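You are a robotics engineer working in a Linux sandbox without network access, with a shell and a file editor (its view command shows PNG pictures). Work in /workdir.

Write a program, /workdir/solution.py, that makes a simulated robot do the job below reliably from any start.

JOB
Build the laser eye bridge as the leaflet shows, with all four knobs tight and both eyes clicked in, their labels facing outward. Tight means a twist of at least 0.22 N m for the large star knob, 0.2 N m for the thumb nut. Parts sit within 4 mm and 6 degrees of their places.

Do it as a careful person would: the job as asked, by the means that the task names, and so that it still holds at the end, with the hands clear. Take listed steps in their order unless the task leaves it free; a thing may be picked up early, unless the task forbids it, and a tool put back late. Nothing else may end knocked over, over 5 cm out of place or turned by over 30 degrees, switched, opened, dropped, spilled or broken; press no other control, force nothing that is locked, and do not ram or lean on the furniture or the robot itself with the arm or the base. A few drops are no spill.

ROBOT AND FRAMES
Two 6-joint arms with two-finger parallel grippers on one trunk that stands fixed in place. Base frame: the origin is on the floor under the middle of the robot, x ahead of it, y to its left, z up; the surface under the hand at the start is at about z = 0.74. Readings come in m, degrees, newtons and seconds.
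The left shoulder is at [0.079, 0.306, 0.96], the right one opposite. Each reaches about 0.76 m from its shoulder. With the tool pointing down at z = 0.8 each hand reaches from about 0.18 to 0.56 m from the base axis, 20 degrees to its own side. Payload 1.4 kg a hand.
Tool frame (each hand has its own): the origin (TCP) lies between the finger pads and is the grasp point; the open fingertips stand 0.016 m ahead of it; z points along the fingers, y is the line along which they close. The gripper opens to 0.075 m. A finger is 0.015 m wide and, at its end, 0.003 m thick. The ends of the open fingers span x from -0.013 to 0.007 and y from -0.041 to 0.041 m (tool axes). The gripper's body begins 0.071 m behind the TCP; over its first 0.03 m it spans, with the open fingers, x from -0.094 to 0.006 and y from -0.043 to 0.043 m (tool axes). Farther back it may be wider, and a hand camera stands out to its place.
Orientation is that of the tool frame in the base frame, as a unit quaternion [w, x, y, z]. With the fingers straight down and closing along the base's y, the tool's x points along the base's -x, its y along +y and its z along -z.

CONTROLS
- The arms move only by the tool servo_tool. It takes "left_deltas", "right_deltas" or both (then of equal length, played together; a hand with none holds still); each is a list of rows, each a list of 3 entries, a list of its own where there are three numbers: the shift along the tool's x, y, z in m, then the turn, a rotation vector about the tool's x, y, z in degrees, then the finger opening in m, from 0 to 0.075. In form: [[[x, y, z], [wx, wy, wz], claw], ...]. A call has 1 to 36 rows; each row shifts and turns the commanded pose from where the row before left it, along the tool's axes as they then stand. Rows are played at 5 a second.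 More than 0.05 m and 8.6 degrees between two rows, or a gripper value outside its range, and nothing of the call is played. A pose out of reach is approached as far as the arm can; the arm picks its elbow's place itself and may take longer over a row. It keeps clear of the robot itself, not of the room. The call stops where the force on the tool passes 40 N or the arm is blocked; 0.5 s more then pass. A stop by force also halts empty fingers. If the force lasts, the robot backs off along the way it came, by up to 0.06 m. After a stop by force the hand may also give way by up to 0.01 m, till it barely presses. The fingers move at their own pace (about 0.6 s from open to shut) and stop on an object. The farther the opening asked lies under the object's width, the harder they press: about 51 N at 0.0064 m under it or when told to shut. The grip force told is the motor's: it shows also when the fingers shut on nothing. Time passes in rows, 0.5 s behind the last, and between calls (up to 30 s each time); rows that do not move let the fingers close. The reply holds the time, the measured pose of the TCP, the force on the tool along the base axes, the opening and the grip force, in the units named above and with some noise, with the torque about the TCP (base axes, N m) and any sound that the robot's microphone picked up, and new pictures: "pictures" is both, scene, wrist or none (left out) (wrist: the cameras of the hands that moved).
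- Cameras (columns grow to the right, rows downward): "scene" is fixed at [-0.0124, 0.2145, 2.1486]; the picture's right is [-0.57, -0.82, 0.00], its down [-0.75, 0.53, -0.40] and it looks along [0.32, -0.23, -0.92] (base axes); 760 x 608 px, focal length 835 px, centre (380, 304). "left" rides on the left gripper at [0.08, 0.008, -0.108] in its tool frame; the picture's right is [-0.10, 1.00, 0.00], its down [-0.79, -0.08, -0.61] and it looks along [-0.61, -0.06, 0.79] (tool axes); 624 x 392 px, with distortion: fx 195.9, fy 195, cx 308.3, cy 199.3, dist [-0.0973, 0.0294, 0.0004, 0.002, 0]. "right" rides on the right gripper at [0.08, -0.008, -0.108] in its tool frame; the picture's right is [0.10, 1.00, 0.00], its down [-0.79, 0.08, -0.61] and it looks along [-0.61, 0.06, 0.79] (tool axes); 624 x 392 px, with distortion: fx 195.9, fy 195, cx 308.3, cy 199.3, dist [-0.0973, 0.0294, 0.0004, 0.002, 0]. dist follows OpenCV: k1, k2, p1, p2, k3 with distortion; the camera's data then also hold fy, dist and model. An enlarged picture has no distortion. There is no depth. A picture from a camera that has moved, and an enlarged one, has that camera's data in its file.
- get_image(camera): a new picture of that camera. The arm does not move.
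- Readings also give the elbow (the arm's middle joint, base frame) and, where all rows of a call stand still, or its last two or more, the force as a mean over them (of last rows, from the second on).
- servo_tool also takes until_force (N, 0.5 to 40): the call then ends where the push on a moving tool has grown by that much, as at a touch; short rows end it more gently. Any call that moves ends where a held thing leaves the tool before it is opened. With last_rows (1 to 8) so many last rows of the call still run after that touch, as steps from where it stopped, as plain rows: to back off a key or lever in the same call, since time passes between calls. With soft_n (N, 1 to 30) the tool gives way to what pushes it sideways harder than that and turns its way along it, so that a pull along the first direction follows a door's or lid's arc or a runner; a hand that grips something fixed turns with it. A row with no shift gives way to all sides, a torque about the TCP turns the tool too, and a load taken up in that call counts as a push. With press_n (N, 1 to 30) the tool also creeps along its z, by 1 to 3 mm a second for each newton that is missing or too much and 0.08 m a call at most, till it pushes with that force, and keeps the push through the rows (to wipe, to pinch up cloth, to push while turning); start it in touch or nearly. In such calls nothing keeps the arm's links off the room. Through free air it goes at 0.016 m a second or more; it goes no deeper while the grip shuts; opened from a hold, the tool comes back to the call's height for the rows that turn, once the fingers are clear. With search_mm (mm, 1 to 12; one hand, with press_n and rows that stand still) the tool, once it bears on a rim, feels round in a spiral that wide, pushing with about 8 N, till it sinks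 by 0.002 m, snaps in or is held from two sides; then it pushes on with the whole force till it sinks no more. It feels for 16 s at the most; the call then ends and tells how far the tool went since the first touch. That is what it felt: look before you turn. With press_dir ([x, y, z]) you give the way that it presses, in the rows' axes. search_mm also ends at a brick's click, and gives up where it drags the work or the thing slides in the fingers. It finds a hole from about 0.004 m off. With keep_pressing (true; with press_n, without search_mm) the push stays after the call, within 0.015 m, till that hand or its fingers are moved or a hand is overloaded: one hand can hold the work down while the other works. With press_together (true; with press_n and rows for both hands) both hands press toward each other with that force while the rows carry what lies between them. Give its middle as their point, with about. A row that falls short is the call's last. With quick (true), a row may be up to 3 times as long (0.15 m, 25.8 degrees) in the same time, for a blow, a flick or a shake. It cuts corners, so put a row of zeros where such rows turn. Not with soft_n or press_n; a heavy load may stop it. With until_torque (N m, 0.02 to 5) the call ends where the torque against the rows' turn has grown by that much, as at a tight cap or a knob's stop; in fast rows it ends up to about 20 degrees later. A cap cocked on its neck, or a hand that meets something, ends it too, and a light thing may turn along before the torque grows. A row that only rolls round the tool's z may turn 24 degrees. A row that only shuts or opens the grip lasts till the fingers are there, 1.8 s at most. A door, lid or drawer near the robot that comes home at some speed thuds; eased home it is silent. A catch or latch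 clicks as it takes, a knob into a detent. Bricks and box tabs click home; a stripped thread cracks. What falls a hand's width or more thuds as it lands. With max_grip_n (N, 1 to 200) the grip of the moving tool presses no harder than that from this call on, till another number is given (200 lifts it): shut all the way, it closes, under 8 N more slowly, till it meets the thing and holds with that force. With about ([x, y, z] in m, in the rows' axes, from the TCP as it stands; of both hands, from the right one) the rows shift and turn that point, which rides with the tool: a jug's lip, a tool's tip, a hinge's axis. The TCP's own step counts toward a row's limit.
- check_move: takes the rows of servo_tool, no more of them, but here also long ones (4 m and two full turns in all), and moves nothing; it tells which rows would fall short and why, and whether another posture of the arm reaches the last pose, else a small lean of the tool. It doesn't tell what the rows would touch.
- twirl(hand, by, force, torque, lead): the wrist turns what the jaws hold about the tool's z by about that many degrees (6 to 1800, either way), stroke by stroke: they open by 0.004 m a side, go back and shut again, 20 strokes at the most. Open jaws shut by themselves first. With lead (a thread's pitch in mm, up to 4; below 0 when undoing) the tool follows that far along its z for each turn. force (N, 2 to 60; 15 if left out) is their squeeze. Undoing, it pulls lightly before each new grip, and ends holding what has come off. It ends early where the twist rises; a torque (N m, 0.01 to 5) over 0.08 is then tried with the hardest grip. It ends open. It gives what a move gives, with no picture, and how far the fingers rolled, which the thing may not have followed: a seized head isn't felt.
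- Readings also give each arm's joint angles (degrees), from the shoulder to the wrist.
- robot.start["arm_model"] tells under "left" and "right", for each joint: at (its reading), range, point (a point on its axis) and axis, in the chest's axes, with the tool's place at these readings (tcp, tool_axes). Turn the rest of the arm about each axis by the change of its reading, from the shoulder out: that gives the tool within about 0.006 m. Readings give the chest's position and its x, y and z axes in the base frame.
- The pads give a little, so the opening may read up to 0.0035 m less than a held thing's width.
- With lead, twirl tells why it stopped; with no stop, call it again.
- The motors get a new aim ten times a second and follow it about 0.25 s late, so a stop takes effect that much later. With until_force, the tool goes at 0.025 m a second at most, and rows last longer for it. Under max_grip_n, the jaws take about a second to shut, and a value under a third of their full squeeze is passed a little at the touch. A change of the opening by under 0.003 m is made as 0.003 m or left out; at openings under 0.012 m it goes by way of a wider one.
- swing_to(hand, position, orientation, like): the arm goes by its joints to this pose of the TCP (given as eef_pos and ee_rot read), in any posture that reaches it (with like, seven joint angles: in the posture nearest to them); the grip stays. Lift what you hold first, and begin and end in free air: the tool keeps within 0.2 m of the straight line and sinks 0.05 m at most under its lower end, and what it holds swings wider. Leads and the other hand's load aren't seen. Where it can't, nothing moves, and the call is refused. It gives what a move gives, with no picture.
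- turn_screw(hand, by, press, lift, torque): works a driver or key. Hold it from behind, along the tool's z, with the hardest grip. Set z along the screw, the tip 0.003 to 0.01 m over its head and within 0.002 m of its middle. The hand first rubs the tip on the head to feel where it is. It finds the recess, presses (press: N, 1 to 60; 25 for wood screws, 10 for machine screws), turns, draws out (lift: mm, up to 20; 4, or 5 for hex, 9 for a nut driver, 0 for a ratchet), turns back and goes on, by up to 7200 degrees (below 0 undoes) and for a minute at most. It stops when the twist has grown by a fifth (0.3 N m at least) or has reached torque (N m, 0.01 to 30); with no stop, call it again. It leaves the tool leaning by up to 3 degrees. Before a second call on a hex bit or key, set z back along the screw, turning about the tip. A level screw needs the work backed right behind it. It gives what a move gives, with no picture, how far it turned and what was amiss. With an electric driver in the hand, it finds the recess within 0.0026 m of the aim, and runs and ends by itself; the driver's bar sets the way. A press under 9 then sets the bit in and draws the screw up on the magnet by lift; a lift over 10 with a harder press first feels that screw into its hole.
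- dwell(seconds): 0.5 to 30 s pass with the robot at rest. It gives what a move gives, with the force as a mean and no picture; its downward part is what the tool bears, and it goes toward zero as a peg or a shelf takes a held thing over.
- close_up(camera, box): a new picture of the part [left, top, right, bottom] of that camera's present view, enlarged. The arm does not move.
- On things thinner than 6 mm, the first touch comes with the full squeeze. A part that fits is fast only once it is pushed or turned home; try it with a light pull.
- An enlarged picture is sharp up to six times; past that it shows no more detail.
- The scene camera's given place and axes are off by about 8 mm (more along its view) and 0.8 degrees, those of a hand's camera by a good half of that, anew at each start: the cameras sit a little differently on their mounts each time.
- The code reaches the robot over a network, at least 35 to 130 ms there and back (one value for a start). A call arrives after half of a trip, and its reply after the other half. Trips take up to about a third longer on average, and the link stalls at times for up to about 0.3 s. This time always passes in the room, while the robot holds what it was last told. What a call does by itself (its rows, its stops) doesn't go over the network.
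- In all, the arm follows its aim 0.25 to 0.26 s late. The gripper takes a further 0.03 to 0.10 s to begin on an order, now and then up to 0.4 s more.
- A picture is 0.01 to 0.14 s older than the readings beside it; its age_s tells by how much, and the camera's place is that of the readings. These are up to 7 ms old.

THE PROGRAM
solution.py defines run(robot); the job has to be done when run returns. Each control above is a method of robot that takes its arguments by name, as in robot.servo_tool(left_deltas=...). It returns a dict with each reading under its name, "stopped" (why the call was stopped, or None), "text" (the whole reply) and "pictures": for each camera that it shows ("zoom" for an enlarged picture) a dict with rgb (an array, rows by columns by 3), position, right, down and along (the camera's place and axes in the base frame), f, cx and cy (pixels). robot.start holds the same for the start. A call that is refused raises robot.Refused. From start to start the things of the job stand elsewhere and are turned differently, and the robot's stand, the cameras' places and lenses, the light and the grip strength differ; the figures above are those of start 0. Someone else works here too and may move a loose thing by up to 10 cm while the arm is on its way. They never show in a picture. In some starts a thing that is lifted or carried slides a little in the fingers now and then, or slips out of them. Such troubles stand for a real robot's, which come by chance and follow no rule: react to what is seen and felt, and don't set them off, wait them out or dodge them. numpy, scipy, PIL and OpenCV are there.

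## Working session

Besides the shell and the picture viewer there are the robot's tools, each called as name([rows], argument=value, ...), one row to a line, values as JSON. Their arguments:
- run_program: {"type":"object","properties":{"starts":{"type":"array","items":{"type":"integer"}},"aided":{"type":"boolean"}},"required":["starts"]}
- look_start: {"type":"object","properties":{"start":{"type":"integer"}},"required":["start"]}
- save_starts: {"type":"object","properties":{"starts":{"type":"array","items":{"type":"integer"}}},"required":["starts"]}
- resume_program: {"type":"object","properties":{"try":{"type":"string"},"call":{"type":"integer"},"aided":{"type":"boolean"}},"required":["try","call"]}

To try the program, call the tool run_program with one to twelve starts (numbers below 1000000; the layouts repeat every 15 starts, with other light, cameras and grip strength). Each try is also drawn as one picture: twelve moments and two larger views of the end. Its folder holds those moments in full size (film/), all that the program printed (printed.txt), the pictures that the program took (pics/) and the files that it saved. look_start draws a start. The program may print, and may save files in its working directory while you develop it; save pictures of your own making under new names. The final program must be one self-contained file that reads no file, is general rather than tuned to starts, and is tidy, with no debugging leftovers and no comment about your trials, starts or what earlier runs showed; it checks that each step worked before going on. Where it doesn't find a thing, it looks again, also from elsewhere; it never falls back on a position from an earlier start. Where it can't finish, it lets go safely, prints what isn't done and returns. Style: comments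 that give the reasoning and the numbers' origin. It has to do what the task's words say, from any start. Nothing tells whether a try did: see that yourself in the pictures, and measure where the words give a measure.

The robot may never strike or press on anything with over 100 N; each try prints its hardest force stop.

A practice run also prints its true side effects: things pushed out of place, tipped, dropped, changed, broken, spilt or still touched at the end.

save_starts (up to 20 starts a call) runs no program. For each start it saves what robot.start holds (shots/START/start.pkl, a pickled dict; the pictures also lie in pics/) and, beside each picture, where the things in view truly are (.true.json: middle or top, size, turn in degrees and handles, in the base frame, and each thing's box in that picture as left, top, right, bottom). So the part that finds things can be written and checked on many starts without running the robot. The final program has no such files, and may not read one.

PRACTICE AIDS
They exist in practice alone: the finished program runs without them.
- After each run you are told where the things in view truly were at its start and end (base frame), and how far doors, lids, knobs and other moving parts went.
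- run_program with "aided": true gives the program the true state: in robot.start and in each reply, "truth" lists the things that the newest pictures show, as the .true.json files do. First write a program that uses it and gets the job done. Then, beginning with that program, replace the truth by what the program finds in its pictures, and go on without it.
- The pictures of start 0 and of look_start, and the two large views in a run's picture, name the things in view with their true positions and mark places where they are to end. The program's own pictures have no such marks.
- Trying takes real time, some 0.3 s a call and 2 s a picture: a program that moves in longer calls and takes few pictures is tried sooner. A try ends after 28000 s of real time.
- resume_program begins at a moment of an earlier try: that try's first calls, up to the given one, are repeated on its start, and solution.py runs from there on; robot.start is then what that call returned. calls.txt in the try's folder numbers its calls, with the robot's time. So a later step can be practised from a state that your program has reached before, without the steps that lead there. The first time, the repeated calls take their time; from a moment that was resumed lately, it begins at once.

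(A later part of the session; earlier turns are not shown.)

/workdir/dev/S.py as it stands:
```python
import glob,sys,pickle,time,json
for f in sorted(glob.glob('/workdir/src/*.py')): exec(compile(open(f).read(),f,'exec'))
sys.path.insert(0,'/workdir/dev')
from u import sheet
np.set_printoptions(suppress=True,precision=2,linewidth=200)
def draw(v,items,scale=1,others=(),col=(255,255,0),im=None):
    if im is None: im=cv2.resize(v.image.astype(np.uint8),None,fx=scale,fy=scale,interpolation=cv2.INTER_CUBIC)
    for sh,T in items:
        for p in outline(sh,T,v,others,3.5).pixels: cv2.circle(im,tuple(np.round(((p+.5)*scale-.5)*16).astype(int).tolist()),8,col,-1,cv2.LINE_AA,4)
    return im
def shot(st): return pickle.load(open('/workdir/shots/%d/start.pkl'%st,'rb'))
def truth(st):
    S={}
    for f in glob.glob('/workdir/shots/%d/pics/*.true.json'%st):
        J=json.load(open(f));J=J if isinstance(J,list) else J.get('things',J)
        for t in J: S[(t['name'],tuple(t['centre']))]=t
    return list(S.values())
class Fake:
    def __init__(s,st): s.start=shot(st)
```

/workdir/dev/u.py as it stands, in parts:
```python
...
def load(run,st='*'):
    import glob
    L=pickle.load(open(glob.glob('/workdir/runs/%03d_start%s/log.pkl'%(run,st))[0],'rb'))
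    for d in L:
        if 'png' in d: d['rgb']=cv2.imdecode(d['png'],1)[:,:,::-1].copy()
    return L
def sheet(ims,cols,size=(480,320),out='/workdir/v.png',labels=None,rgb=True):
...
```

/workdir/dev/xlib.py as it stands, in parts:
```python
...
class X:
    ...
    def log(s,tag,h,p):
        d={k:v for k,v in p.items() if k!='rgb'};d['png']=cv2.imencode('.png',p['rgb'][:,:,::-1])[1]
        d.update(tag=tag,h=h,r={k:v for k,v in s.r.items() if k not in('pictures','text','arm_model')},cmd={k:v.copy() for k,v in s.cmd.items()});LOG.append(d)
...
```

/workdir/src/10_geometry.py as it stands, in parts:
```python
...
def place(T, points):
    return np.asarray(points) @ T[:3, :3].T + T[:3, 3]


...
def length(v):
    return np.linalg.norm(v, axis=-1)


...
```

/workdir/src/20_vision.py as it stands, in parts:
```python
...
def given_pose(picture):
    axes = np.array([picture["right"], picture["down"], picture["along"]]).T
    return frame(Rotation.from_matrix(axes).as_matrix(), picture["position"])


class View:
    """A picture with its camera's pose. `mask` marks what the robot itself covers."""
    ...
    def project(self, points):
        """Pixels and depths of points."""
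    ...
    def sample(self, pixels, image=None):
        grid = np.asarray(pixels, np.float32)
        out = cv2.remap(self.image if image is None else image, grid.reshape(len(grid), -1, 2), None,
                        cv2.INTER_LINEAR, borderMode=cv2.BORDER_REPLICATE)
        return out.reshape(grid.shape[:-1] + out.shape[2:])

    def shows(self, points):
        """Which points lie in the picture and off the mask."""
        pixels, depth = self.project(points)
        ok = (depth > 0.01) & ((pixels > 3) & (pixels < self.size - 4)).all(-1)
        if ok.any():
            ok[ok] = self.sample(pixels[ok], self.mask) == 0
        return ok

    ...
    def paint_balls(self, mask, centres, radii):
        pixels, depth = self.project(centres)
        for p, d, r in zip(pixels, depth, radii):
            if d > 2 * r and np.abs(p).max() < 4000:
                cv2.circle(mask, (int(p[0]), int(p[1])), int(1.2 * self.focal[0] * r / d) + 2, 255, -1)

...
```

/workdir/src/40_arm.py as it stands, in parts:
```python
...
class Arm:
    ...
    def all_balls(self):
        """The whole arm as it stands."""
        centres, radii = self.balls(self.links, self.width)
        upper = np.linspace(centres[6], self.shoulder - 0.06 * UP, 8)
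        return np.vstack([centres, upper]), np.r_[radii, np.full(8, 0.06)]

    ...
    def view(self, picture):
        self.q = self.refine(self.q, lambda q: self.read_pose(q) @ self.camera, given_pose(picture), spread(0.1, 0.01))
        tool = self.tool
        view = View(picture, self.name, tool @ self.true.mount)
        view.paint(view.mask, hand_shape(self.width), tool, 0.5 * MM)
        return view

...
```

```bash
cd /workdir; cat dev/u.py; cat dev/m10.py; echo ----; cat dev/m9.py | head -80; echo; cat dev/exp2.py; cat dev/xlib.py
```

```text
import pickle,cv2,numpy as np
def load(run,st='*'):
    import glob
    L=pickle.load(open(glob.glob('/workdir/runs/%03d_start%s/log.pkl'%(run,st))[0],'rb'))
    for d in L:
        if 'png' in d: d['rgb']=cv2.imdecode(d['png'],1)[:,:,::-1].copy()
    return L
def sheet(ims,cols,size=(480,320),out='/workdir/v.png',labels=None,rgb=True):
    t=[]
    for i,im in enumerate(ims):
        s=min(size[0]/im.shape[1],size[1]/im.shape[0]);im=cv2.resize(im,None,fx=s,fy=s,interpolation=cv2.INTER_AREA if s<1 else cv2.INTER_CUBIC)
        c=np.zeros((size[1],size[0],3),np.uint8);im=im[:size[1],:size[0]];c[:im.shape[0],:im.shape[1]]=im[:,:,::-1] if rgb else im
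        if labels is not None: cv2.putText(c,str(labels[i]),(4,16),0,0.55,(0,255,255),1,cv2.LINE_AA)
        t.append(c)
    while len(t)%cols: t.append(np.zeros_like(t[0]))
    cv2.imwrite(out,np.vstack([np.hstack(t[i:i+cols]) for i in range(0,len(t),cols)]))
from L import *
from m4 import B,nomcam
from scipy.optimize import least_squares
src=open('m9.py').read();exec(src[src.index("A=pickle.load(open('m9.pkl'"):src.index('for st,p in')])
names['ln']=(4,.0015,MM);names['g']=(6,.25*D,D);names['sr']=(2,.7*D,D)
for st,p in((0,[.51,-.1]),(8,[.51,.1]),(10,[.51,.1])):
  Bp=frame(rz(-90*D),[*p,.74]);L,_=pickle.load(open('cal_%d.pkl'%st,'rb'))
  for h in SH:
    O=[o for o in A[st] if o['h']==h and o['good']>.85];use=tuple(names)
    def unpack(x):
        P={};i=0
        for k in use: P[k]=x[i:i+names[k][0]]*names[k][1];i+=names[k][0]
        return P
    tl=lambda o,P:frame(p=SH[h])@expm(np.r_[P['sp'],P['sr'],0])@fk2(h,o['q']+P['j']-P['bl']*o['dir']+P['g']*grav(o['q']),P['ln'])
    mt=lambda P:frame(p=P['mp'])@nomcam(h)@expm(np.r_[0,0,0,P['mr']])
    def res(x):
        P=unpack(x);r=np.array([logm(inv(tl(o,P)@mt(P)@o['P'])@Bp) for o in O])/([MM]*3+[D]*3)
        return np.r_[(r/[.25,.25,.25,.1,.1,.1]).ravel(),x]
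    s=least_squares(res,np.zeros(sum(names[k][0] for k in use)),loss='soft_l1');P=unpack(s.x)
    print(st,h,' '.join('%s%s'%(k,P[k]/names[k][2]) for k in use))
    if st==0: print(np.array([(tl(o,P)@mt(P)@o['P'])[:3,3]-o['p'] for o in X if o['h']==h]).T*1e3)
    for d in L:
        if d['h']==h: d['tool'],d['mount']=tl(d,P),mt(P)
  pickle.dump((L,Bp),open('cal_%d.pkl'%st,'wb'))
----
from L import *
from m4 import B,nomcam
from scipy.optimize import least_squares
import os
if not os.path.exists('m9.pkl'):
    A={}
    for st in(0,8,10):
        L,Bp=cal(st);O=[]
        for i,d in enumerate(L):
            if d['tag']=='calz':
                v=cv(d);best=None
                for r in((6,4,3,2,1.5,1.5),(3,2,2,1.5,1.5),(12,8,6,4,3,2,1.5,1.5)):
                    f=fit(B,Bp,[v],[.004]*3+[.02]*3,r)
                    if best is None or f[1]>best[1]: best=f
                T,q,n,C=best
                O.append(dict(h=d['h'],q=d['q'],dir=d['dir'],P=inv(v.T)@T,C=C,good=q))
        print(st,np.array([o['good'] for o in O]));A[st]=O
    pickle.dump(A,open('m9.pkl','wb'))
A=pickle.load(open('m9.pkl','rb'));X=pickle.load(open('m8.pkl','rb'))
def fk2(h,q,l):
    R=rz(q[0]);p=R@[0.02+l[0],l[3],0]
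    R=R@ry(q[1]);p=p+R@[0,0,0.264+l[1]]
    R=R@ry(q[2]);p=p+R@[-0.06,0,0.245+l[2]]
    R=R@ry(q[3]);p=p+R@[0,0,0.074]
    R=R@rx(q[4])@rz(q[5]);p=p+R@[0.044,0,0.1663]
    return frame(R,p)
def grav(q):
    a=np.cumsum(q[1:4]);t4=.12*np.sin(a[2])*np.cos(q[4]);t3=t4+2*(.245*np.sin(a[1])-.06*np.cos(a[1]));t2=t3+3*.264*np.sin(a[0])
    return np.array([0,t2,t3,t4*8,np.sin(q[4])*np.cos(a[2]),0])
names=dict(j=(6,3*D,D),mp=(3,.005,MM),mr=(3,.5*D,D),bl=(6,.2*D,D),sp=(3,.01,MM),sr=(2,.5*D,D),ln=(4,.003,MM),g=(6,.5*D,D))
for st,p in((0,[.51,-.1]),(8,[.51,.1]),(10,[.51,.1])):
  Bp=frame(rz(-90*D),[*p,.74])
  for h in SH:
    O=[o for o in A[st] if o['h']==h and o['good']>.85];E=[o for o in X if o['h']==h] if st==0 else []
    for use in(('j','mp','mr','bl','sp'),('j','mp','mr','bl','sp','sr'),('j','mp','mr','bl','sp','g'),tuple(names)):
        def unpack(x):
            P={k:np.zeros(v[0]) for k,v in names.items()};i=0
            for k in use: P[k]=x[i:i+names[k][0]]*names[k][1];i+=names[k][0]
            return P
        def cam(o,P): return frame(p=SH[h])@expm(np.r_[P['sp'],P['sr'],0])@fk2(h,o['q']+P['j']-P['bl']*o['dir']+P['g']*grav(o['q']),P['ln'])@frame(p=P['mp'])@nomcam(h)@expm(np.r_[0,0,0,P['mr']])
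        def res(x,show=False):
            P=unpack(x);r=np.array([logm(inv(cam(o,P)@o['P'])@Bp) for o in O])/([MM]*3+[D]*3)
            e=np.array([(cam(o,P)@o['P'])[:3,3]-o['p'] for o in E]).reshape(-1,3)/MM
            if show: return r,e
            return np.r_[(r/[.3,.3,.3,.1,.1,.1]).ravel(),e.ravel()/.7,x]
        s=least_squares(res,np.zeros(sum(names[k][0] for k in use)),loss='soft_l1');r,e=res(s.x,True);P=unpack(s.x)
        print(st,h,len(O),'cost %.0f'%s.cost,r.std(0),np.sqrt((e**2).mean(0)) if len(e) else '');print('      ',' '.join('%s%s'%(k,P[k]/names[k][2]) for k in use if k!='bl'))

def run(robot):
    x=X(robot);rng=np.random.default_rng(1)
    side=robot.start['pictures']['scene']['position'][2]<1.3
    park={'left':aim([0.25,0.5,0.95],30,10,0,0,0),'right':aim([0.25,-0.55,0.95],-30,10,0,0,0)}
    B=np.array([0.49,0.13,0.75])
    for h in SH: x.go(h,park[h])
    for h in SH:
        sg=1 if h=='left' else -1;L=[]
        while len(L)<(12 if h=='left' else 8):
            T=aim(B+[0,rng.uniform(-.06,.06),0],-sg*rng.uniform(-80,110),rng.uniform(-10,45),rng.uniform(-25,25),rng.uniform(-.03,.02),rng.uniform(.14,.26))
            if safe(T) and ik(h,T) is not None and T[2,3]>.86: L.append(T)
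        for T in L:
            x.go(h,T);p=x.shot(h,'cal');x.zoom(h,p,B,.13,'calz')
        x.go(h,park[h])
        for w in(0.075,0.05,0.025,0.0):
            x.w[h]=w;x.go(h,park[h]);x.log('fing',h,robot.close_up(camera=h,box=[225,160,395,266])['pictures']['zoom'])
        x.w[h]=0.075
    h='left'
    if side:
        sc=x.shot('scene','scene');x.zoom('scene',sc,B,.06,'s_base')
        for az,th in((10,0),(-80,0),(100,0),(10,45)):
            for w in(0.075,0.0):
                x.w[h]=w;T=aim([.36,.3,.86],az,th,0,0,0);x.go(h,T)
                sc=x.shot('scene','hand');x.zoom('scene',sc,T[:3,3]+T[:3,:3]@[-.01,0,-.09],.125,'handz')
    else:
        for az,th in((0,55),(30,45),(-30,50),(0,75),(0,35),(45,70)):
            for P in([.63,.36,.88],[.63,.42,.86]):
                T=aim(P,az,th,0,0.0,.075)
                if x.go(h,T): p=x.shot(h,'w_post');x.zoom(h,p,P,.025,'z_post');x.zoom(h,p,[P[0],P[1],.82],.08,'z_post')
        x.go(h,aim([.4,.3,.93],0,10,0,0,0))
        for az in(-80,-40,0):
            for P in([.345-.01,.086+.1,.757],[.345,.086,.757]):
                T=aim(P,az,15,0,0.0,.115)
                if x.go(h,T): p=x.shot(h,'w_bar');x.zoom(h,p,P,.04,'z_bar');x.zoom(h,p,[.345,.086,.757],.11,'z_bar')
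        x.w[h]=0
        for th in(10,40):
            x.go(h,aim([.4,.38,.85],10,th,0,0,0))
            for z in list(range(780,660,-12))+list(range(680,800,20)):
                x.go(h,aim([.4,.38,z/1e3],10,th,0,0,0));r=x.r;LOG.append(dict(tag='press',h=h,r={k:v for k,v in r.items() if k!='pictures'},cmd=dict(x.cmd)))
                if r['stopped']: break
    pickle.dump(LOG,open('log.pkl','wb'))
import pickle,cv2
LOG=[]
def inv(T):
    o=np.eye(4);o[:3,:3]=T[:3,:3].T;o[:3,3]=-T[:3,:3].T@T[:3,3];return o
def pose(r,h):
    q=r[h+'_ee_rot'];T=np.eye(4);T[:3,:3]=Rot.from_quat([q[1],q[2],q[3],q[0]]).as_matrix();T[:3,3]=r[h+'_eef_pos'];return T
def tool(az,th,roll=0):
    return rz(az*D)@ry(np.pi-th*D)@rz(roll*D)
class X:
    def __init__(s,robot):
        s.rb=robot;s.r=robot.start;s.cmd={h:pose(s.r,h) for h in SH};s.w={h:0.075 for h in SH}
    def go(s,h,T):
        q0=ik(h,s.cmd[h]);q1=ik(h,T)
        if q1 is None: return False
        if q0 is None: q0=canon(h,s.r[h+'_joint angles'])
        n=int(np.ceil(max(np.abs(q1-q0).max()/D/5,np.linalg.norm(T[:3,3]-s.cmd[h][:3,3])/0.03,1)))
        while True:
            Ts=[s.cmd[h]]+[fk(h,q0+(q1-q0)*(i+1)/n) for i in range(n)]
            ds=[inv(a)@b for a,b in zip(Ts,Ts[1:])]
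            rows=[[d[:3,3].tolist(),(Rot.from_matrix(d[:3,:3]).as_rotvec()/D).tolist(),s.w[h]] for d in ds]
            if max(np.linalg.norm(r[0]) for r in rows)<.045 and max(np.linalg.norm(r[1]) for r in rows)<8: break
            n+=2
        rows+=[[[0,0,0],[0,0,0],s.w[h]]]*2
        for i in range(0,len(rows),36):
            s.r=s.rb.servo_tool(**{h+'_deltas':rows[i:i+36]})
            if s.r['stopped']: print('STOP',s.r['stopped'])
        s.cmd[h]=T;return True
    def log(s,tag,h,p):
        d={k:v for k,v in p.items() if k!='rgb'};d['png']=cv2.imencode('.png',p['rgb'][:,:,::-1])[1]
        d.update(tag=tag,h=h,r={k:v for k,v in s.r.items() if k not in('pictures','text','arm_model')},cmd={k:v.copy() for k,v in s.cmd.items()});LOG.append(d)
    def shot(s,h,tag):
        p=s.rb.get_image(camera=h)['pictures'][h];s.log(tag,h,p);return p
    def zoom(s,h,p,P,rad,tag):
        C=np.array([p['right'],p['down'],p['along']]);v=C@(np.array(P)-p['position'])
        x=v[:2]/v[2];k=p.get('dist',np.zeros(5));r2=x@x;x=x*(1+k[0]*r2+k[1]*r2*r2)
        u=x*p['f']+[p['cx'],p['cy']];H,W=p['rgb'].shape[:2];a=max(rad/v[2]*p['f'],H/12);b=a*W/H
        box=[int(max(0,u[0]-b)),int(max(0,u[1]-a)),int(min(W,u[0]+b)),int(min(H,u[1]+a))]
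        try: z=s.rb.close_up(camera=h,box=box)['pictures']['zoom'];s.log(tag,h,z)
        except s.rb.Refused as e: print('ref',box,e)
def aim(P,az,th,roll,x,z):
    T=np.eye(4);T[:3,:3]=tool(az,th,roll);T[:3,3]=np.array(P)-T[:3,:3]@[x,0,z];return T
def safe(T):
    pts=np.array([[0,0,.016],[.08,0,-.108],[-.094,.04,-.07],[-.094,-.04,-.07]])@T[:3,:3].T+T[:3,3]
    return pts[:,2].min()>0.825 and pts[:,0].max()<0.585 and (pts[1,0]>0.25 or pts[1,2]>0.95) and T[0,3]>0.24
```

```bash
cd /workdir; ls shots/0 shots/0/pics; cat shots/0/pics/*scene.true.json | head -120; ls runs; ls runs/005_start8; python3 -c "
import pickle
s=pickle.load(open('shots/0/start.pkl','rb'))
print(s.keys()); print(s['text'][:3000]); print({k:(v if k!='rgb' else v.shape) for k,v in s['pictures']['scene'].items()})
"
```

```text
shots/0:
pics
start.pkl

shots/0/pics:
000_left.json
000_left.png
000_left.true.json
000_right.json
000_right.png
000_right.true.json
000_scene.json
000_scene.png
000_scene.true.json
{"time_s": 0.0, "things": [{"name": "cross bar", "centre": [0.665, -0.28, 0.754], "size": [0.29, 0.018, 0.029], "yaw": -100.0, "tilt": 0, "foot_top_z": [0.74, 0.769], "box": [330, 160, 468, 228]}, {"name": "bridge post", "centre": [0.63, 0.22, 0.823], "size": [0.019, 0.019, 0.154], "yaw": -90.0, "tilt": 0, "foot_top_z": [0.746, 0.9], "box": [161, 315, 187, 349]}, {"name": "height spacer", "centre": [0.45, 0.337, 0.749], "size": [0.023, 0.023, 0.018], "yaw": -55.0, "tilt": 0, "foot_top_z": [0.74, 0.758], "box": [170, 460, 186, 476]}, {"name": "sensor hanger", "centre": [0.31, -0.345, 0.769], "size": [0.047, 0.049, 0.058], "yaw": -74.0, "tilt": 0, "foot_top_z": [0.74, 0.798], "box": [531, 289, 564, 332]}, {"name": "bridge post", "centre": [0.63, 0.16, 0.823], "size": [0.019, 0.019, 0.154], "yaw": -90.0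, "tilt": 0, "foot_top_z": [0.746, 0.9], "box": [193, 295, 216, 331]}, {"name": "height spacer", "centre": [0.31, 0.256, 0.749], "size": [0.023, 0.023, 0.018], "yaw": -21.0, "tilt": 0, "foot_top_z": [0.74, 0.758], "box": [255, 500, 270, 516]}, {"name": "sensor hanger", "centre": [0.319, -0.466, 0.769], "size": [0.047, 0.049, 0.058], "yaw": -38.0, "tilt": 0, "foot_top_z": [0.74, 0.798], "box": [582, 255, 607, 289]}, {"name": "reflector strip", "centre": [0.45, -0.437, 0.748], "size": [0.14, 0.024, 0.016], "yaw": -104.0, "tilt": 0, "foot_top_z": [0.74, 0.756]}, {"name": "large star knob", "centre": [0.672, 0.023, 0.753], "size": [0.034, 0.036, 0.027], "yaw": 63.0, "tilt": 0, "foot_top_z": [0.74, 0.767], "box": [254, 260, 274, 281]}, {"name": "thumb nut", "centre": [0.553, 0.244, 0.753], "size": [0.024, 0.026, 0.027], "yaw": -95.0, "tilt": 0, "foot_top_z": [0.74, 0.767], "box": [185, 380, 202, 396]}, {"name": "laser eye", "centre": [0.558, -0.557, 0.748], "size": [0.04, 0.017, 0.05], "yaw": -10.0, "tilt": 90, "foot_top_z": [0.74, 0.757], "box": [530, 146, 562, 175]}, {"name": "large star knob", "centre": [0.461, 0.251, 0.753], "size": [0.034, 0.036, 0.027], "yaw": 108.0, "tilt": 0, "foot_top_z": [0.74, 0.767], "box": [206, 421, 228, 444]}, {"name": "thumb nut", "centre": [0.309, 0.096, 0.753], "size": [0.024, 0.026, 0.027], "yaw": -121.0, "tilt": 0, "foot_top_z": [0.74, 0.767], "box": [335, 443, 350, 460]}, {"name": "laser eye", "centre": [0.414, -0.272, 0.748], "size": [0.04, 0.017, 0.05], "yaw": -101.0, "tilt": 90, "foot_top_z": [0.74, 0.757], "box": [461, 275, 493, 309]}]}001_start0
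003_start0
004_start0
005_start10
005_start8
calls.txt
film
film.png
log.pkl
pics
printed.txt
solution.py
dict_keys(['stopped', 'text', 'time_s', 'left_eef_pos', 'left_ee_rot', 'left_contact_force', 'left_moment', 'left_width', 'left_finger_force', 'left_joint angles', 'left_elbow', 'right_eef_pos', 'right_ee_rot', 'right_contact_force', 'right_moment', 'right_width', 'right_finger_force', 'right_joint angles', 'right_elbow', 'chest position', 'chest axes', 'pictures', 'arm_model'])
time_s: 0.0
left_eef_pos: [0.3011, 0.3928, 0.9665]
left_ee_rot: [-0.005, -0.001, 1.0, 0.004]
left_contact_force: [0.5, 0.3, 0.1]
left_moment: [-0.01, 0.03, -0.06]
left_width: 0.0749
left_finger_force: 0.0
left_joint angles: [-17.7, 6.6, 0.0, 100.9, 73.0, 90.6, -17.6]
left_elbow: [0.1079, 0.315, 1.222]
right_eef_pos: [0.2835, -0.2735, 0.9679]
right_ee_rot: [-0.001, 0.0, 1.0, 0.002]
right_contact_force: [0.1, -0.5, -0.2]
right_moment: [-0.03, -0.01, 0.0]
right_width: 0.0749
right_finger_force: 0.1
right_joint angles: [5.5, -0.6, 0.0, 108.0, 72.7, 89.8, 5.5]
right_elbow: [0.0768, -0.2979, 1.2241]
chest position: [0.0, 0.0, 0.9599]
chest axes: [[1.0, 0.0, 0.0], [0.0, 1.0, 0.0], [0.0, 0.0, 1.0]]
{'position': array([-0.0124,  0.2145,  2.1486]), 'right': array([-0.5737, -0.819 ,  0.    ]), 'down': array([-0.7519,  0.5267, -0.3965]), 'along': array([ 0.3248, -0.2275, -0.918 ]), 'f': 835.2, 'cx': 380.0, 'cy': 304.0, 'age_s': 0.049, 'rgb': (608, 760, 3)}
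```

View /workdir/leaf.png

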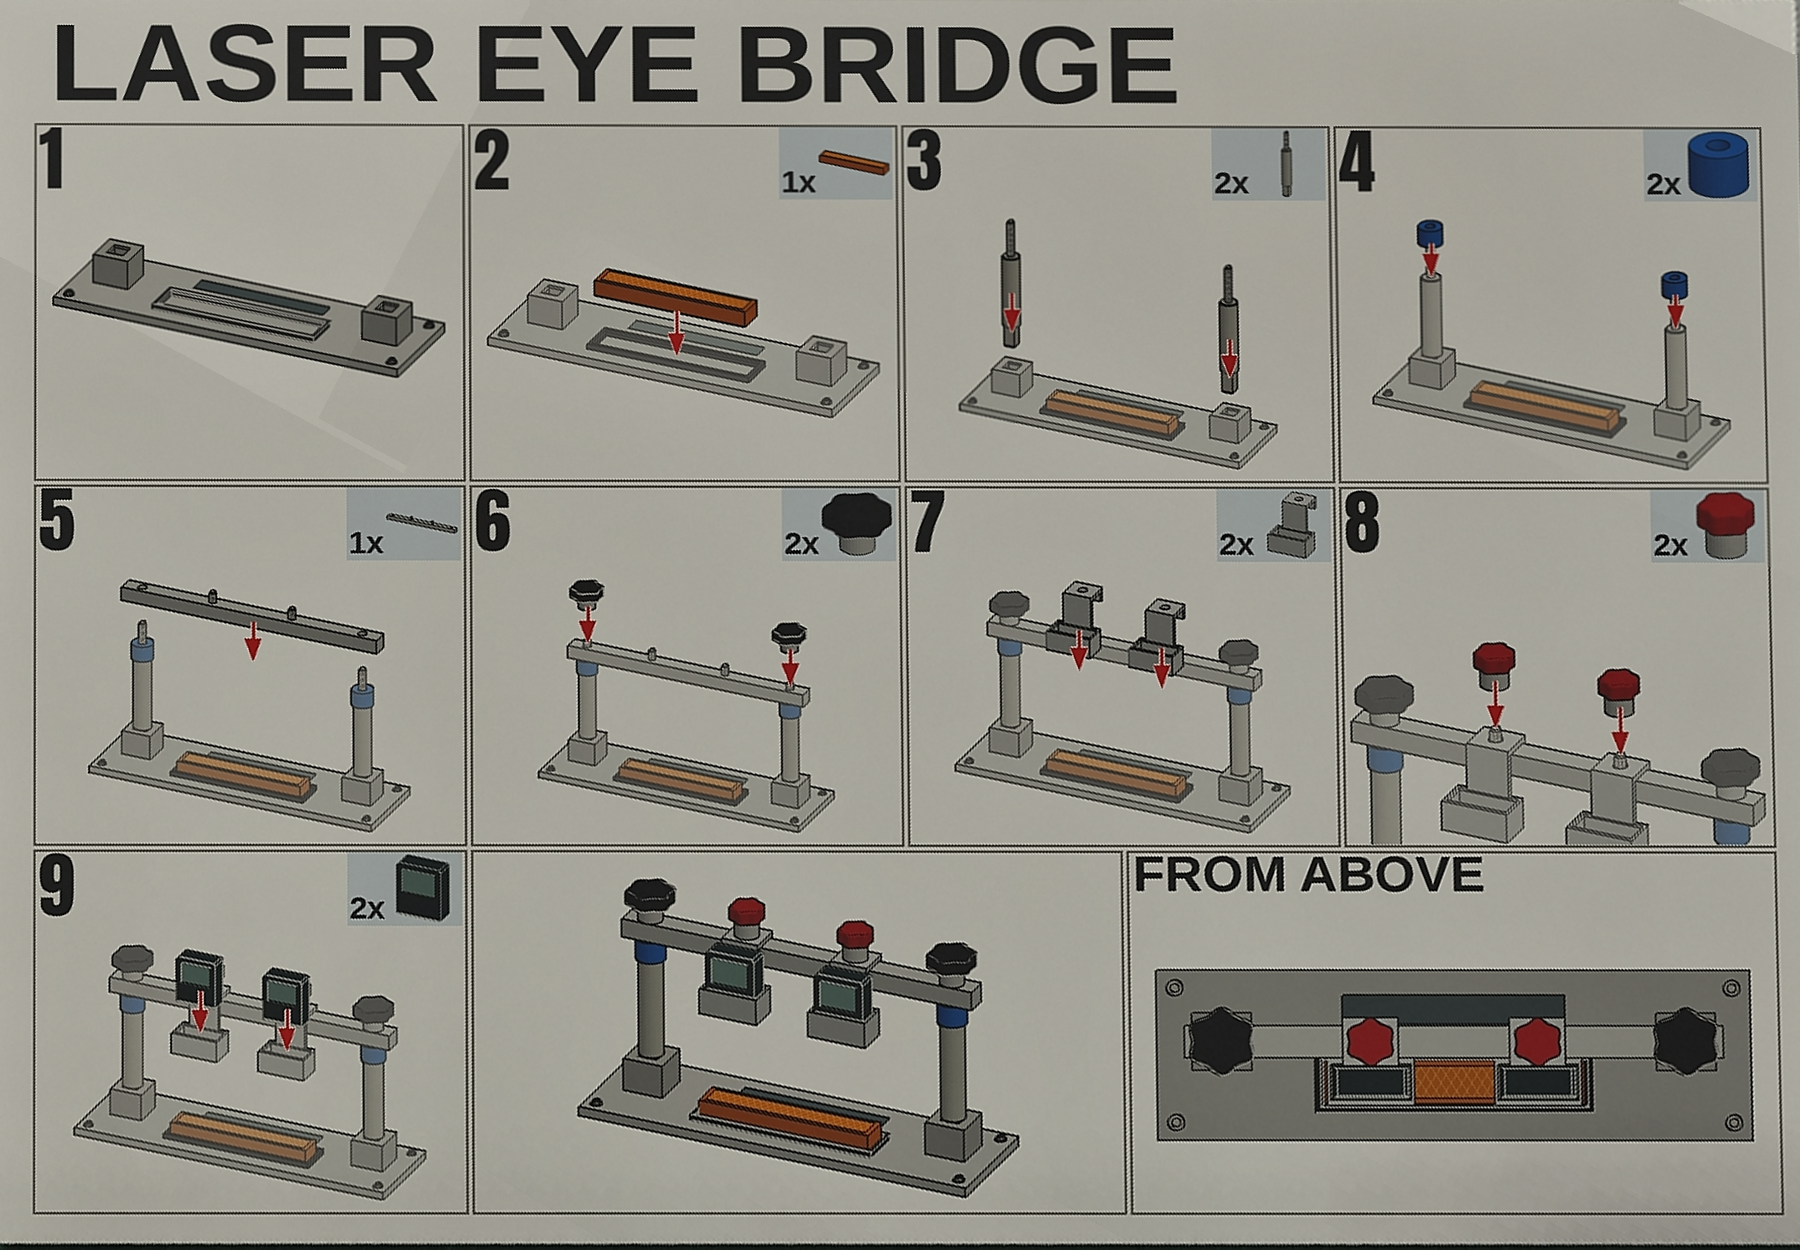

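View /workdir/start0/pics/000_scene.png

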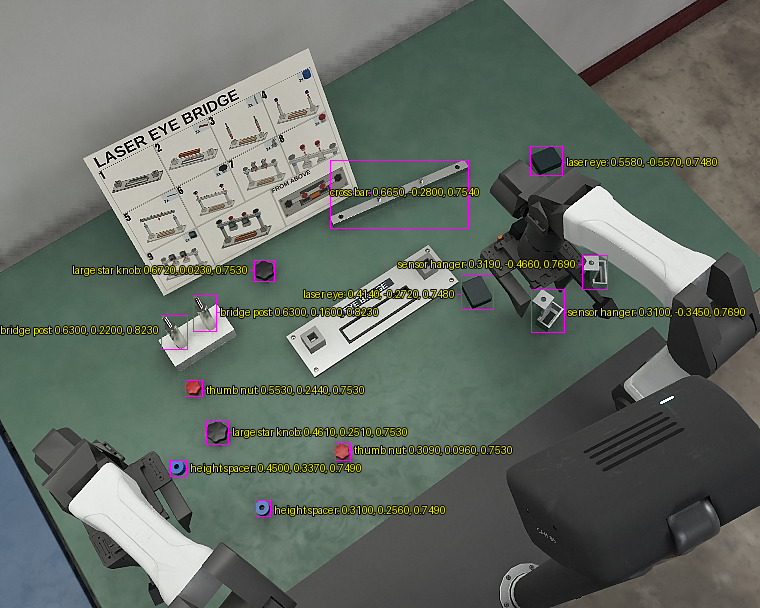

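```bash
cd /workdir/dev; cat > t1.py <<'E'
from S import *
ims=[shot(s)['pictures']['scene']['rgb'] for s in range(15)]
sheet(ims,5,(400,320),labels=list(range(15)))
for s in range(15):
    p=shot(s)['pictures']['scene']; print(s,p['position'],p['along'],p['f'],p['rgb'].shape, shot(s)['arm_model']['left']['point'][0], shot(s)['chest position'])
for s in range(15):
    print(s,' '.join('%s(%.0f,%.0f,%.0f)'%(t['name'].split()[-1],t['centre'][0]*1e3,t['centre'][1]*1e3,t['yaw']) for t in sorted(truth(s),key=lambda t:t['name'].split()[-1])))
E
python3 t1.py
```

```text
0 [-0.01  0.21  2.15] [ 0.32 -0.23 -0.92] 835.2 (608, 760, 3) [0.06, 0.3, -0.0409] [0.0, 0.0, 0.9599]
1 [ 0.21 -0.22  1.89] [ 0.22  0.15 -0.96] 726.9 (608, 760, 3) [0.06, 0.3, -0.0409] [-0.0001, 0.0, 0.9599]
2 [0.28 0.24 1.84] [ 0.22 -0.26 -0.94] 792.7 (608, 760, 3) [0.06, 0.3, -0.0409] [-0.0, -0.0, 0.96]
3 [0.06 0.42 1.7 ] [ 0.33 -0.4  -0.85] 596.0 (608, 760, 3) [0.06, 0.3, -0.0409] [0.0001, 0.0, 0.96]
4 [ 0.16 -0.16  1.84] [ 0.2   0.2  -0.96] 568.7 (608, 760, 3) [0.06, 0.3, -0.0409] [-0.0001, 0.0001, 0.9599]
5 [ 0.15 -0.09  1.88] [ 0.26  0.09 -0.96] 597.8 (608, 760, 3) [0.06, 0.3, -0.0409] [0.0001, -0.0001, 0.9602]
6 [ 0.26 -0.13  1.92] [ 0.16  0.05 -0.99] 714.1 (608, 760, 3) [0.06, 0.3, -0.0409] [-0.0001, -0.0, 0.96]
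7 [ 0.23 -0.02  1.84] [ 0.21  0.08 -0.97] 617.6 (608, 760, 3) [0.06, 0.3, -0.0409] [-0.0, 0.0002, 0.9602]
8 [0.23 0.24 1.82] [ 0.24 -0.26 -0.94] 654.7 (608, 760, 3) [0.06, 0.3, -0.0409] [0.0002, 0.0001, 0.9602]
9 [0.25 0.11 1.85] [ 0.2  -0.06 -0.98] 656.9 (608, 760, 3) [0.06, 0.3, -0.0409] [-0.0, -0.0001, 0.9602]
10 [0.11 0.99 1.07] [ 0.43 -0.88 -0.22] 721.4 (608, 760, 3) [0.06, 0.3, -0.0409] [0.0001, 0.0, 0.9599]
11 [ 0.25 -0.07  1.81] [ 0.19  0.08 -0.98] 591.2 (608, 760, 3) [0.06, 0.3, -0.0409] [-0.0, 0.0001, 0.9599]
12 [0.19 0.31 1.84] [ 0.24 -0.2  -0.95] 661.7 (608, 760, 3) [0.06, 0.3, -0.0409] [-0.0001, -0.0, 0.9602]
13 [0.15 0.24 1.88] [ 0.3  -0.24 -0.92] 782.3 (608, 760, 3) [0.06, 0.3, -0.0409] [-0.0002, 0.0, 0.9602]
14 [0.07 0.12 2.15] [ 0.31 -0.17 -0.93] 835.2 (608, 760, 3) [0.06, 0.3, -0.0409] [0.0002, 0.0001, 0.9599]
0 bar(665,-280,-100) eye(558,-557,-10) eye(414,-272,-101) hanger(310,-345,-74) hanger(319,-466,-38) knob(672,23,63) knob(461,251,108) nut(553,244,-95) nut(309,96,-121) post(630,220,-90) post(630,160,-90) spacer(450,337,-55) spacer(310,256,-21) strip(450,-437,-104)
1 bar(523,-354,-1) eye(360,-243,156) eye(598,-122,33) hanger(442,-227,-179) hanger(353,-22,118) knob(425,-20,-99) knob(349,432,-78) nut(434,263,-108) nut(581,160,-92) post(630,320,-90) post(630,260,-90) spacer(587,391,-44) spacer(734,270,52) strip(713,-452,-174)
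2 bar(675,-198,86) eye(237,-171,25) eye(356,-147,157) hanger(536,-247,-32) hanger(564,-130,123) knob(486,276,-149) knob(535,358,-169) nut(432,82,0) nut(562,231,74) post(630,320,-90) post(630,260,-90) spacer(357,82,-174) spacer(604,416,30) strip(389,-473,136)
3 bar(628,-46,86) eye(622,-456,-18) eye(516,-415,144) hanger(735,-189,142) hanger(421,-384,2) knob(438,190,134) knob(607,185,132) nut(373,350,-90) nut(372,395,167) post(630,370,-90) post(630,310,-90) spacer(396,48,169) spacer(531,450,-49) strip(520,-203,162)
4 bar(616,-102,83) eye(582,-392,-98) eye(704,-262,173) hanger(419,-140,-75) hanger(432,-324,-168) knob(339,60,-18) knob(567,81,12) nut(471,470,-156) nut(398,384,160) post(630,320,-90) post(630,260,-90) spacer(563,277,45) spacer(564,164,34) strip(328,-421,-14)
5 bar(619,-218,-67) eye(342,-61,79) eye(395,-173,-107) hanger(583,-406,-148) hanger(262,53,70) knob(583,275,101) knob(418,556,-55) nut(624,223,16) nut(555,340,-128) post(630,420,-90) post(630,360,-90) spacer(574,131,-69) spacer(276,366,129) strip(436,-240,176)
6 bar(619,-233,-87) eye(470,-495,70) eye(545,-310,-12) hanger(756,-320,-125) hanger(362,-464,-42) knob(436,423,68) knob(597,76,16) nut(283,147,177) nut(551,280,-154) post(630,270,-90) post(630,210,-90) spacer(408,-43,44) spacer(672,84,17) strip(675,-447,-81)
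7 bar(626,-80,75) eye(371,-228,122) eye(534,-424,47) hanger(442,-122,-86) hanger(602,-322,-30) knob(419,47,86) knob(421,218,2) nut(627,343,-20) nut(476,340,88) post(630,270,-90) post(630,210,-90) spacer(552,299,-128) spacer(343,282,-56) strip(338,-340,55)
8 bar(345,86,-84) eye(762,-323,-75) eye(556,-92,-113) hanger(489,-425,-51) hanger(455,-103,-22) knob(426,110,-17) knob(579,173,83) nut(525,430,-111) nut(741,272,42) post(630,420,-90) post(630,360,-90) spacer(564,223,147) spacer(679,275,72) strip(443,-286,69)
9 bar(662,-242,3) eye(562,-103,-9) eye(405,16,-127) hanger(422,-265,-178) hanger(585,-342,93) knob(594,244,141) knob(566,144,-147) nut(382,141,107) nut(442,299,-46) post(630,420,-90) post(630,360,-90) spacer(599,532,154) spacer(251,452,88) strip(405,-138,153)
10 bar(698,-297,-106) eye(380,-106,-136) eye(227,-124,-179) hanger(416,13,172) hanger(477,-179,-65) knob(474,361,-66) knob(660,498,24) nut(357,172,-75) nut(595,215,-179) post(630,420,-90) post(630,360,-90) spacer(545,503,-38) spacer(597,114,66) strip(559,-338,56)
11 bar(662,-182,-81) eye(406,-83,-105) eye(540,-278,123) hanger(571,-185,23) hanger(517,-393,111) knob(598,103,-12) knob(660,107,33) nut(459,302,159) nut(351,88,-41) post(630,270,-90) post(630,210,-90) spacer(562,29,51) spacer(418,70,-70) strip(406,-328,-33)
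12 bar(651,-100,-88) eye(378,49,-42) eye(605,133,-82) hanger(478,-82,-64) hanger(380,-42,68) knob(422,172,52) knob(559,234,-39) nut(346,298,131) nut(639,227,-53) post(630,420,-90) post(630,360,-90) spacer(485,391,-124) spacer(461,556,80) strip(428,-408,-2)
13 bar(634,-228,-89) eye(536,-344,106) eye(346,-286,-85) hanger(497,-222,19) hanger(261,-61,78) knob(395,28,-26) knob(597,36,136) nut(512,171,-177) nut(360,122,29) post(630,320,-90) post(630,260,-90) spacer(601,162,-167) spacer(433,337,-29) strip(625,-472,-82)
14 bar(660,-146,75) eye(371,-174,-95) eye(455,-554,95) hanger(411,-263,-25) hanger(396,-353,-38) knob(355,193,-133) knob(285,-41,89) nut(563,-30,-134) nut(561,270,133) post(630,220,-90) post(630,160,-90) spacer(379,-112,121) spacer(586,73,58) strip(709,-538,-50)
```

View /workdir/v.png

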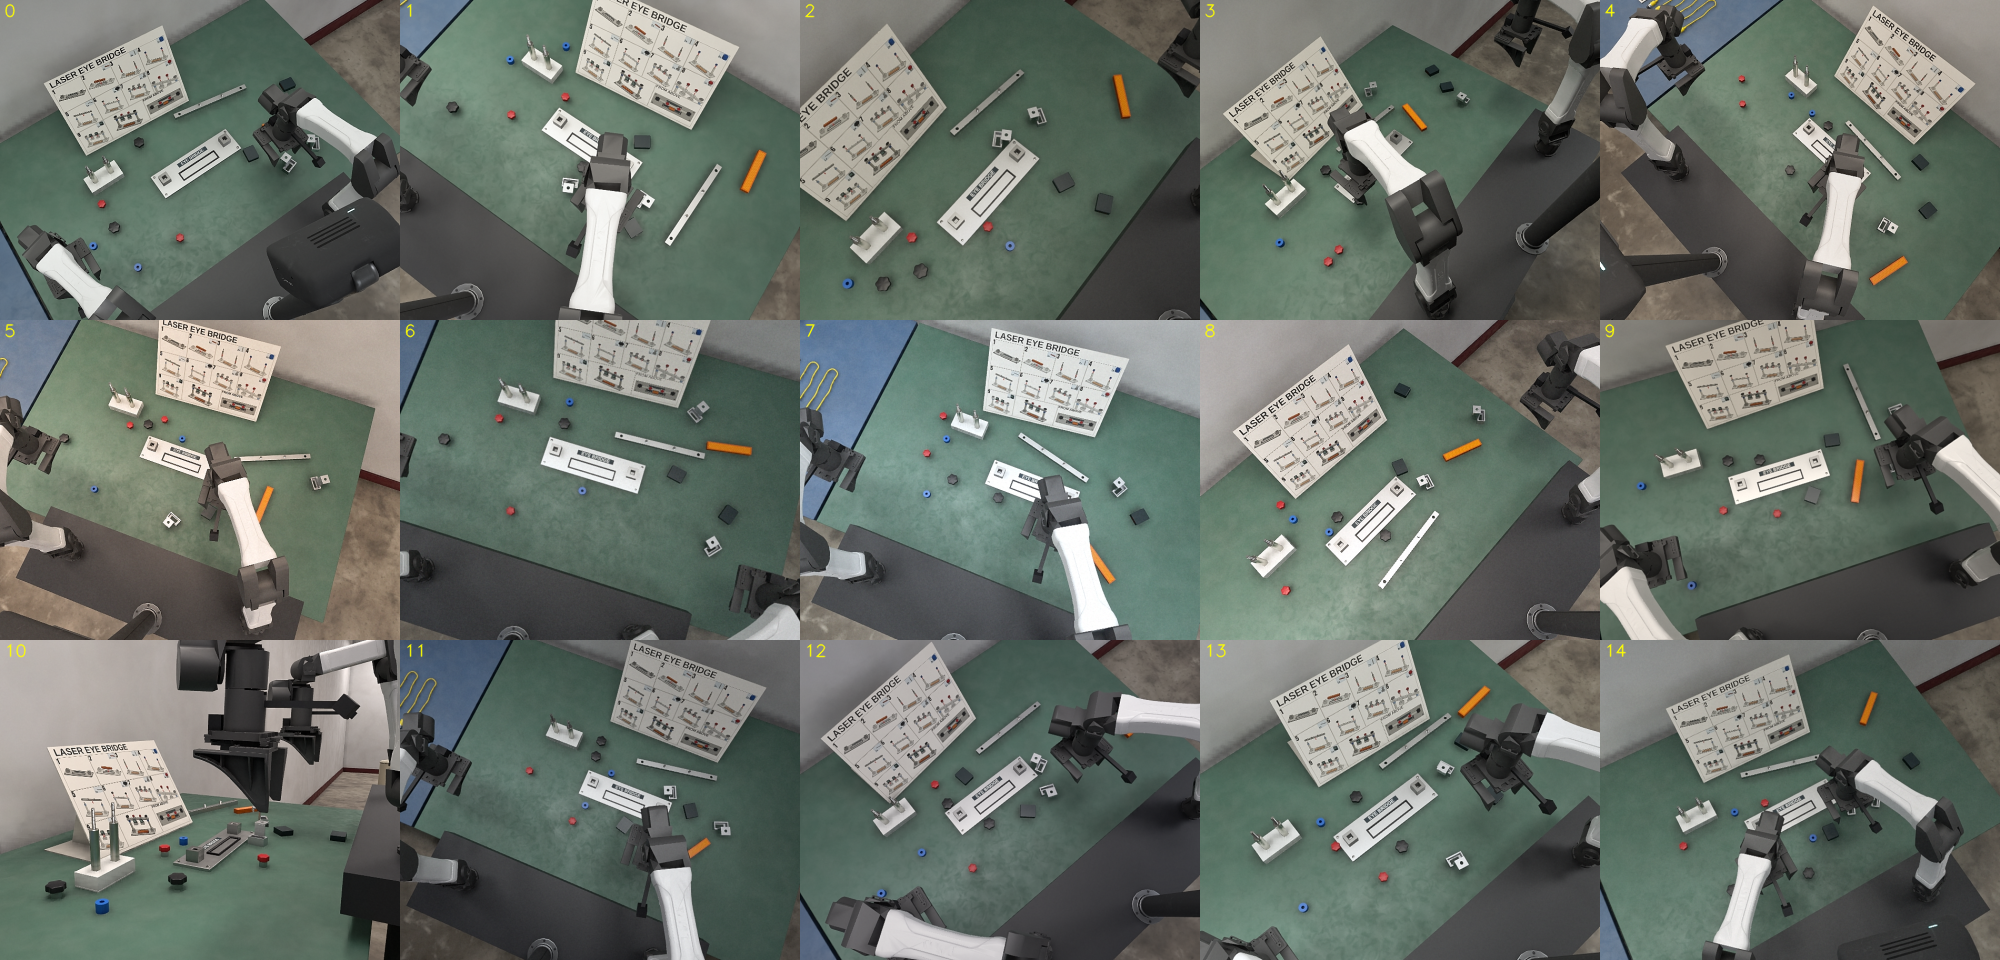

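```bash
cd /workdir; cat > src/45_blobs.py <<'E'
# ----------------------------------------------------------------------------------------------
# Whatever stands out from the table's colour
# ----------------------------------------------------------------------------------------------

CELL = 2 * MM
# All of the table that a hand can reach, and a margin.
GRID = np.stack(np.meshgrid(np.arange(0.17, 0.86, CELL), np.arange(-0.72, 0.72, CELL), [TABLE], indexing="ij"),
                -1)[:, :, 0]
Blob = namedtuple("Blob", "points colour")


class TableMap:
    """A view redrawn as the table seen from above; `seen` and `odd` mark its cells."""

    def __init__(self, view, hidden):
        self.view = view
        self.pixels, depth = view.project(GRID)
        sharp = view.focal[0] * 4 * MM > depth * np.sqrt(length(GRID - view.T[:3, 3]) / (view.T[2, 3] - TABLE))
        self.seen = sharp & view.shows(GRID) & ~self.covers(hidden)
        shade = np.log(view.sample(self.pixels) + 8)
        # The commonest colour is the table's; light and glare shift it slowly from place to place.
        self.change = shade - np.median(shade[self.seen] if self.seen.any() else shade[0], 0)
        for _ in range(2):
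            plain = (self.seen & ~self.stands_out()).astype(np.float32)
            share = cv2.blur(plain, (61, 61))[..., None]
            self.change -= cv2.blur(self.change * plain[..., None], (61, 61)) / (share + 0.01)
        self.odd = self.seen & self.stands_out()

    def covers(self, mask):
        return self.view.sample(self.pixels, mask) > 0

    def stands_out(self):
        """Shadows keep the table's hue and take up to half of its light."""
        light = self.change.mean(2)
        hue = length(self.change - light[..., None])
        return (hue > 0.14) | (light > 0.3) | (light < -0.75) | ((hue > 0.07) & (light < -0.4))

    def blobs(self, known):
        """The odd patches outside the mask `known`; the smallest part covers 4 square centimetres."""
        odd = (self.odd & ~self.covers(known)).astype(np.uint8)
        odd = cv2.morphologyEx(odd, cv2.MORPH_OPEN, np.ones((2, 2), np.uint8))
        count, labels = cv2.connectedComponents(cv2.dilate(odd, np.ones((3, 3), np.uint8)))
        labels[odd == 0] = 0
        for label in np.flatnonzero(np.bincount(labels.ravel(), minlength=count)[1:] * CELL ** 2 > 1.5e-4) + 1:
            red, green, blue = self.change[labels == label].T
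            colours = np.select([blue - red > 0.55, (red - green > 0.6) & (blue - green < -0.2), red - green > 0.75,
                                 red + green + blue < 0], ["blue", "orange", "red", "dark"], "bright")
            for colour in np.unique(colours):
                points = GRID[labels == label][colours == colour]
                if len(points) * CELL ** 2 > 1.2e-4:
                    yield Blob(points, str(colour))


E
cd dev; cat > t2.py <<'E'
from S import *
COL=dict(blue=(0,0,255),orange=(255,160,0),red=(255,0,0),dark=(0,0,0),bright=(255,255,255))
cam=sys.argv[1];ims=[]
for s in range(15):
    R=Fake(s);arms=[Arm(R,n) for n in('left','right')]
    p=R.start['pictures'][cam]
    v=View(p,cam,given_pose(p)) if cam=='scene' else arms[cam=='right'].view(p)
    h=np.zeros_like(v.mask)
    for a in arms:
        if a.name!=cam: c,r=a.all_balls();v.paint_balls(h,c,r+.015)
    t=time.time();m=TableMap(v,h);B=list(m.blobs(h));t=time.time()-t
    im=v.sample(m.pixels).astype(np.uint8);im[~m.seen]//=3;im2=im.copy()
    for b in B:
        ij=np.round((b.points[:,:2]-GRID[0,0,:2])/CELL).astype(int);im2[ij[:,0],ij[:,1]]=COL[b.colour]
    ims.append(im2[::-1,::-1].copy());print(s,len(B),round(t,2))
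sheet(ims,3,(660,316),labels=list(range(15)))
E
python3 t2.py scene
```

```text
Traceback (most recent call last):
  File "/workdir/dev/t2.py", line 11, in <module>
    t=time.time();m=TableMap(v,h);B=list(m.blobs(h));t=time.time()-t
                    ~~~~~~~~^^^^^
  File "/workdir/src/45_blobs.py", line 19, in __init__
    self.seen = sharp & view.shows(GRID) & ~self.covers(hidden)
                        ~~~~~~~~~~^^^^^^
  File "/workdir/src/20_vision.py", line 63, in shows
    ok[ok] = self.sample(pixels[ok], self.mask) == 0
             ~~~~~~~~~~~^^^^^^^^^^^^^^^^^^^^^^^
  File "/workdir/src/20_vision.py", line 54, in sample
    out = cv2.remap(self.image if image is None else image, grid.reshape(len(grid), -1, 2), None,
cv2.error: OpenCV(4.12.0) /io/opencv/modules/imgproc/src/imgwarp.cpp:1713: error: (-215:Assertion failed) dst.cols < SHRT_MAX && dst.rows < SHRT_MAX && src.cols < SHRT_MAX && src.rows < SHRT_MAX in function 'remap'
```

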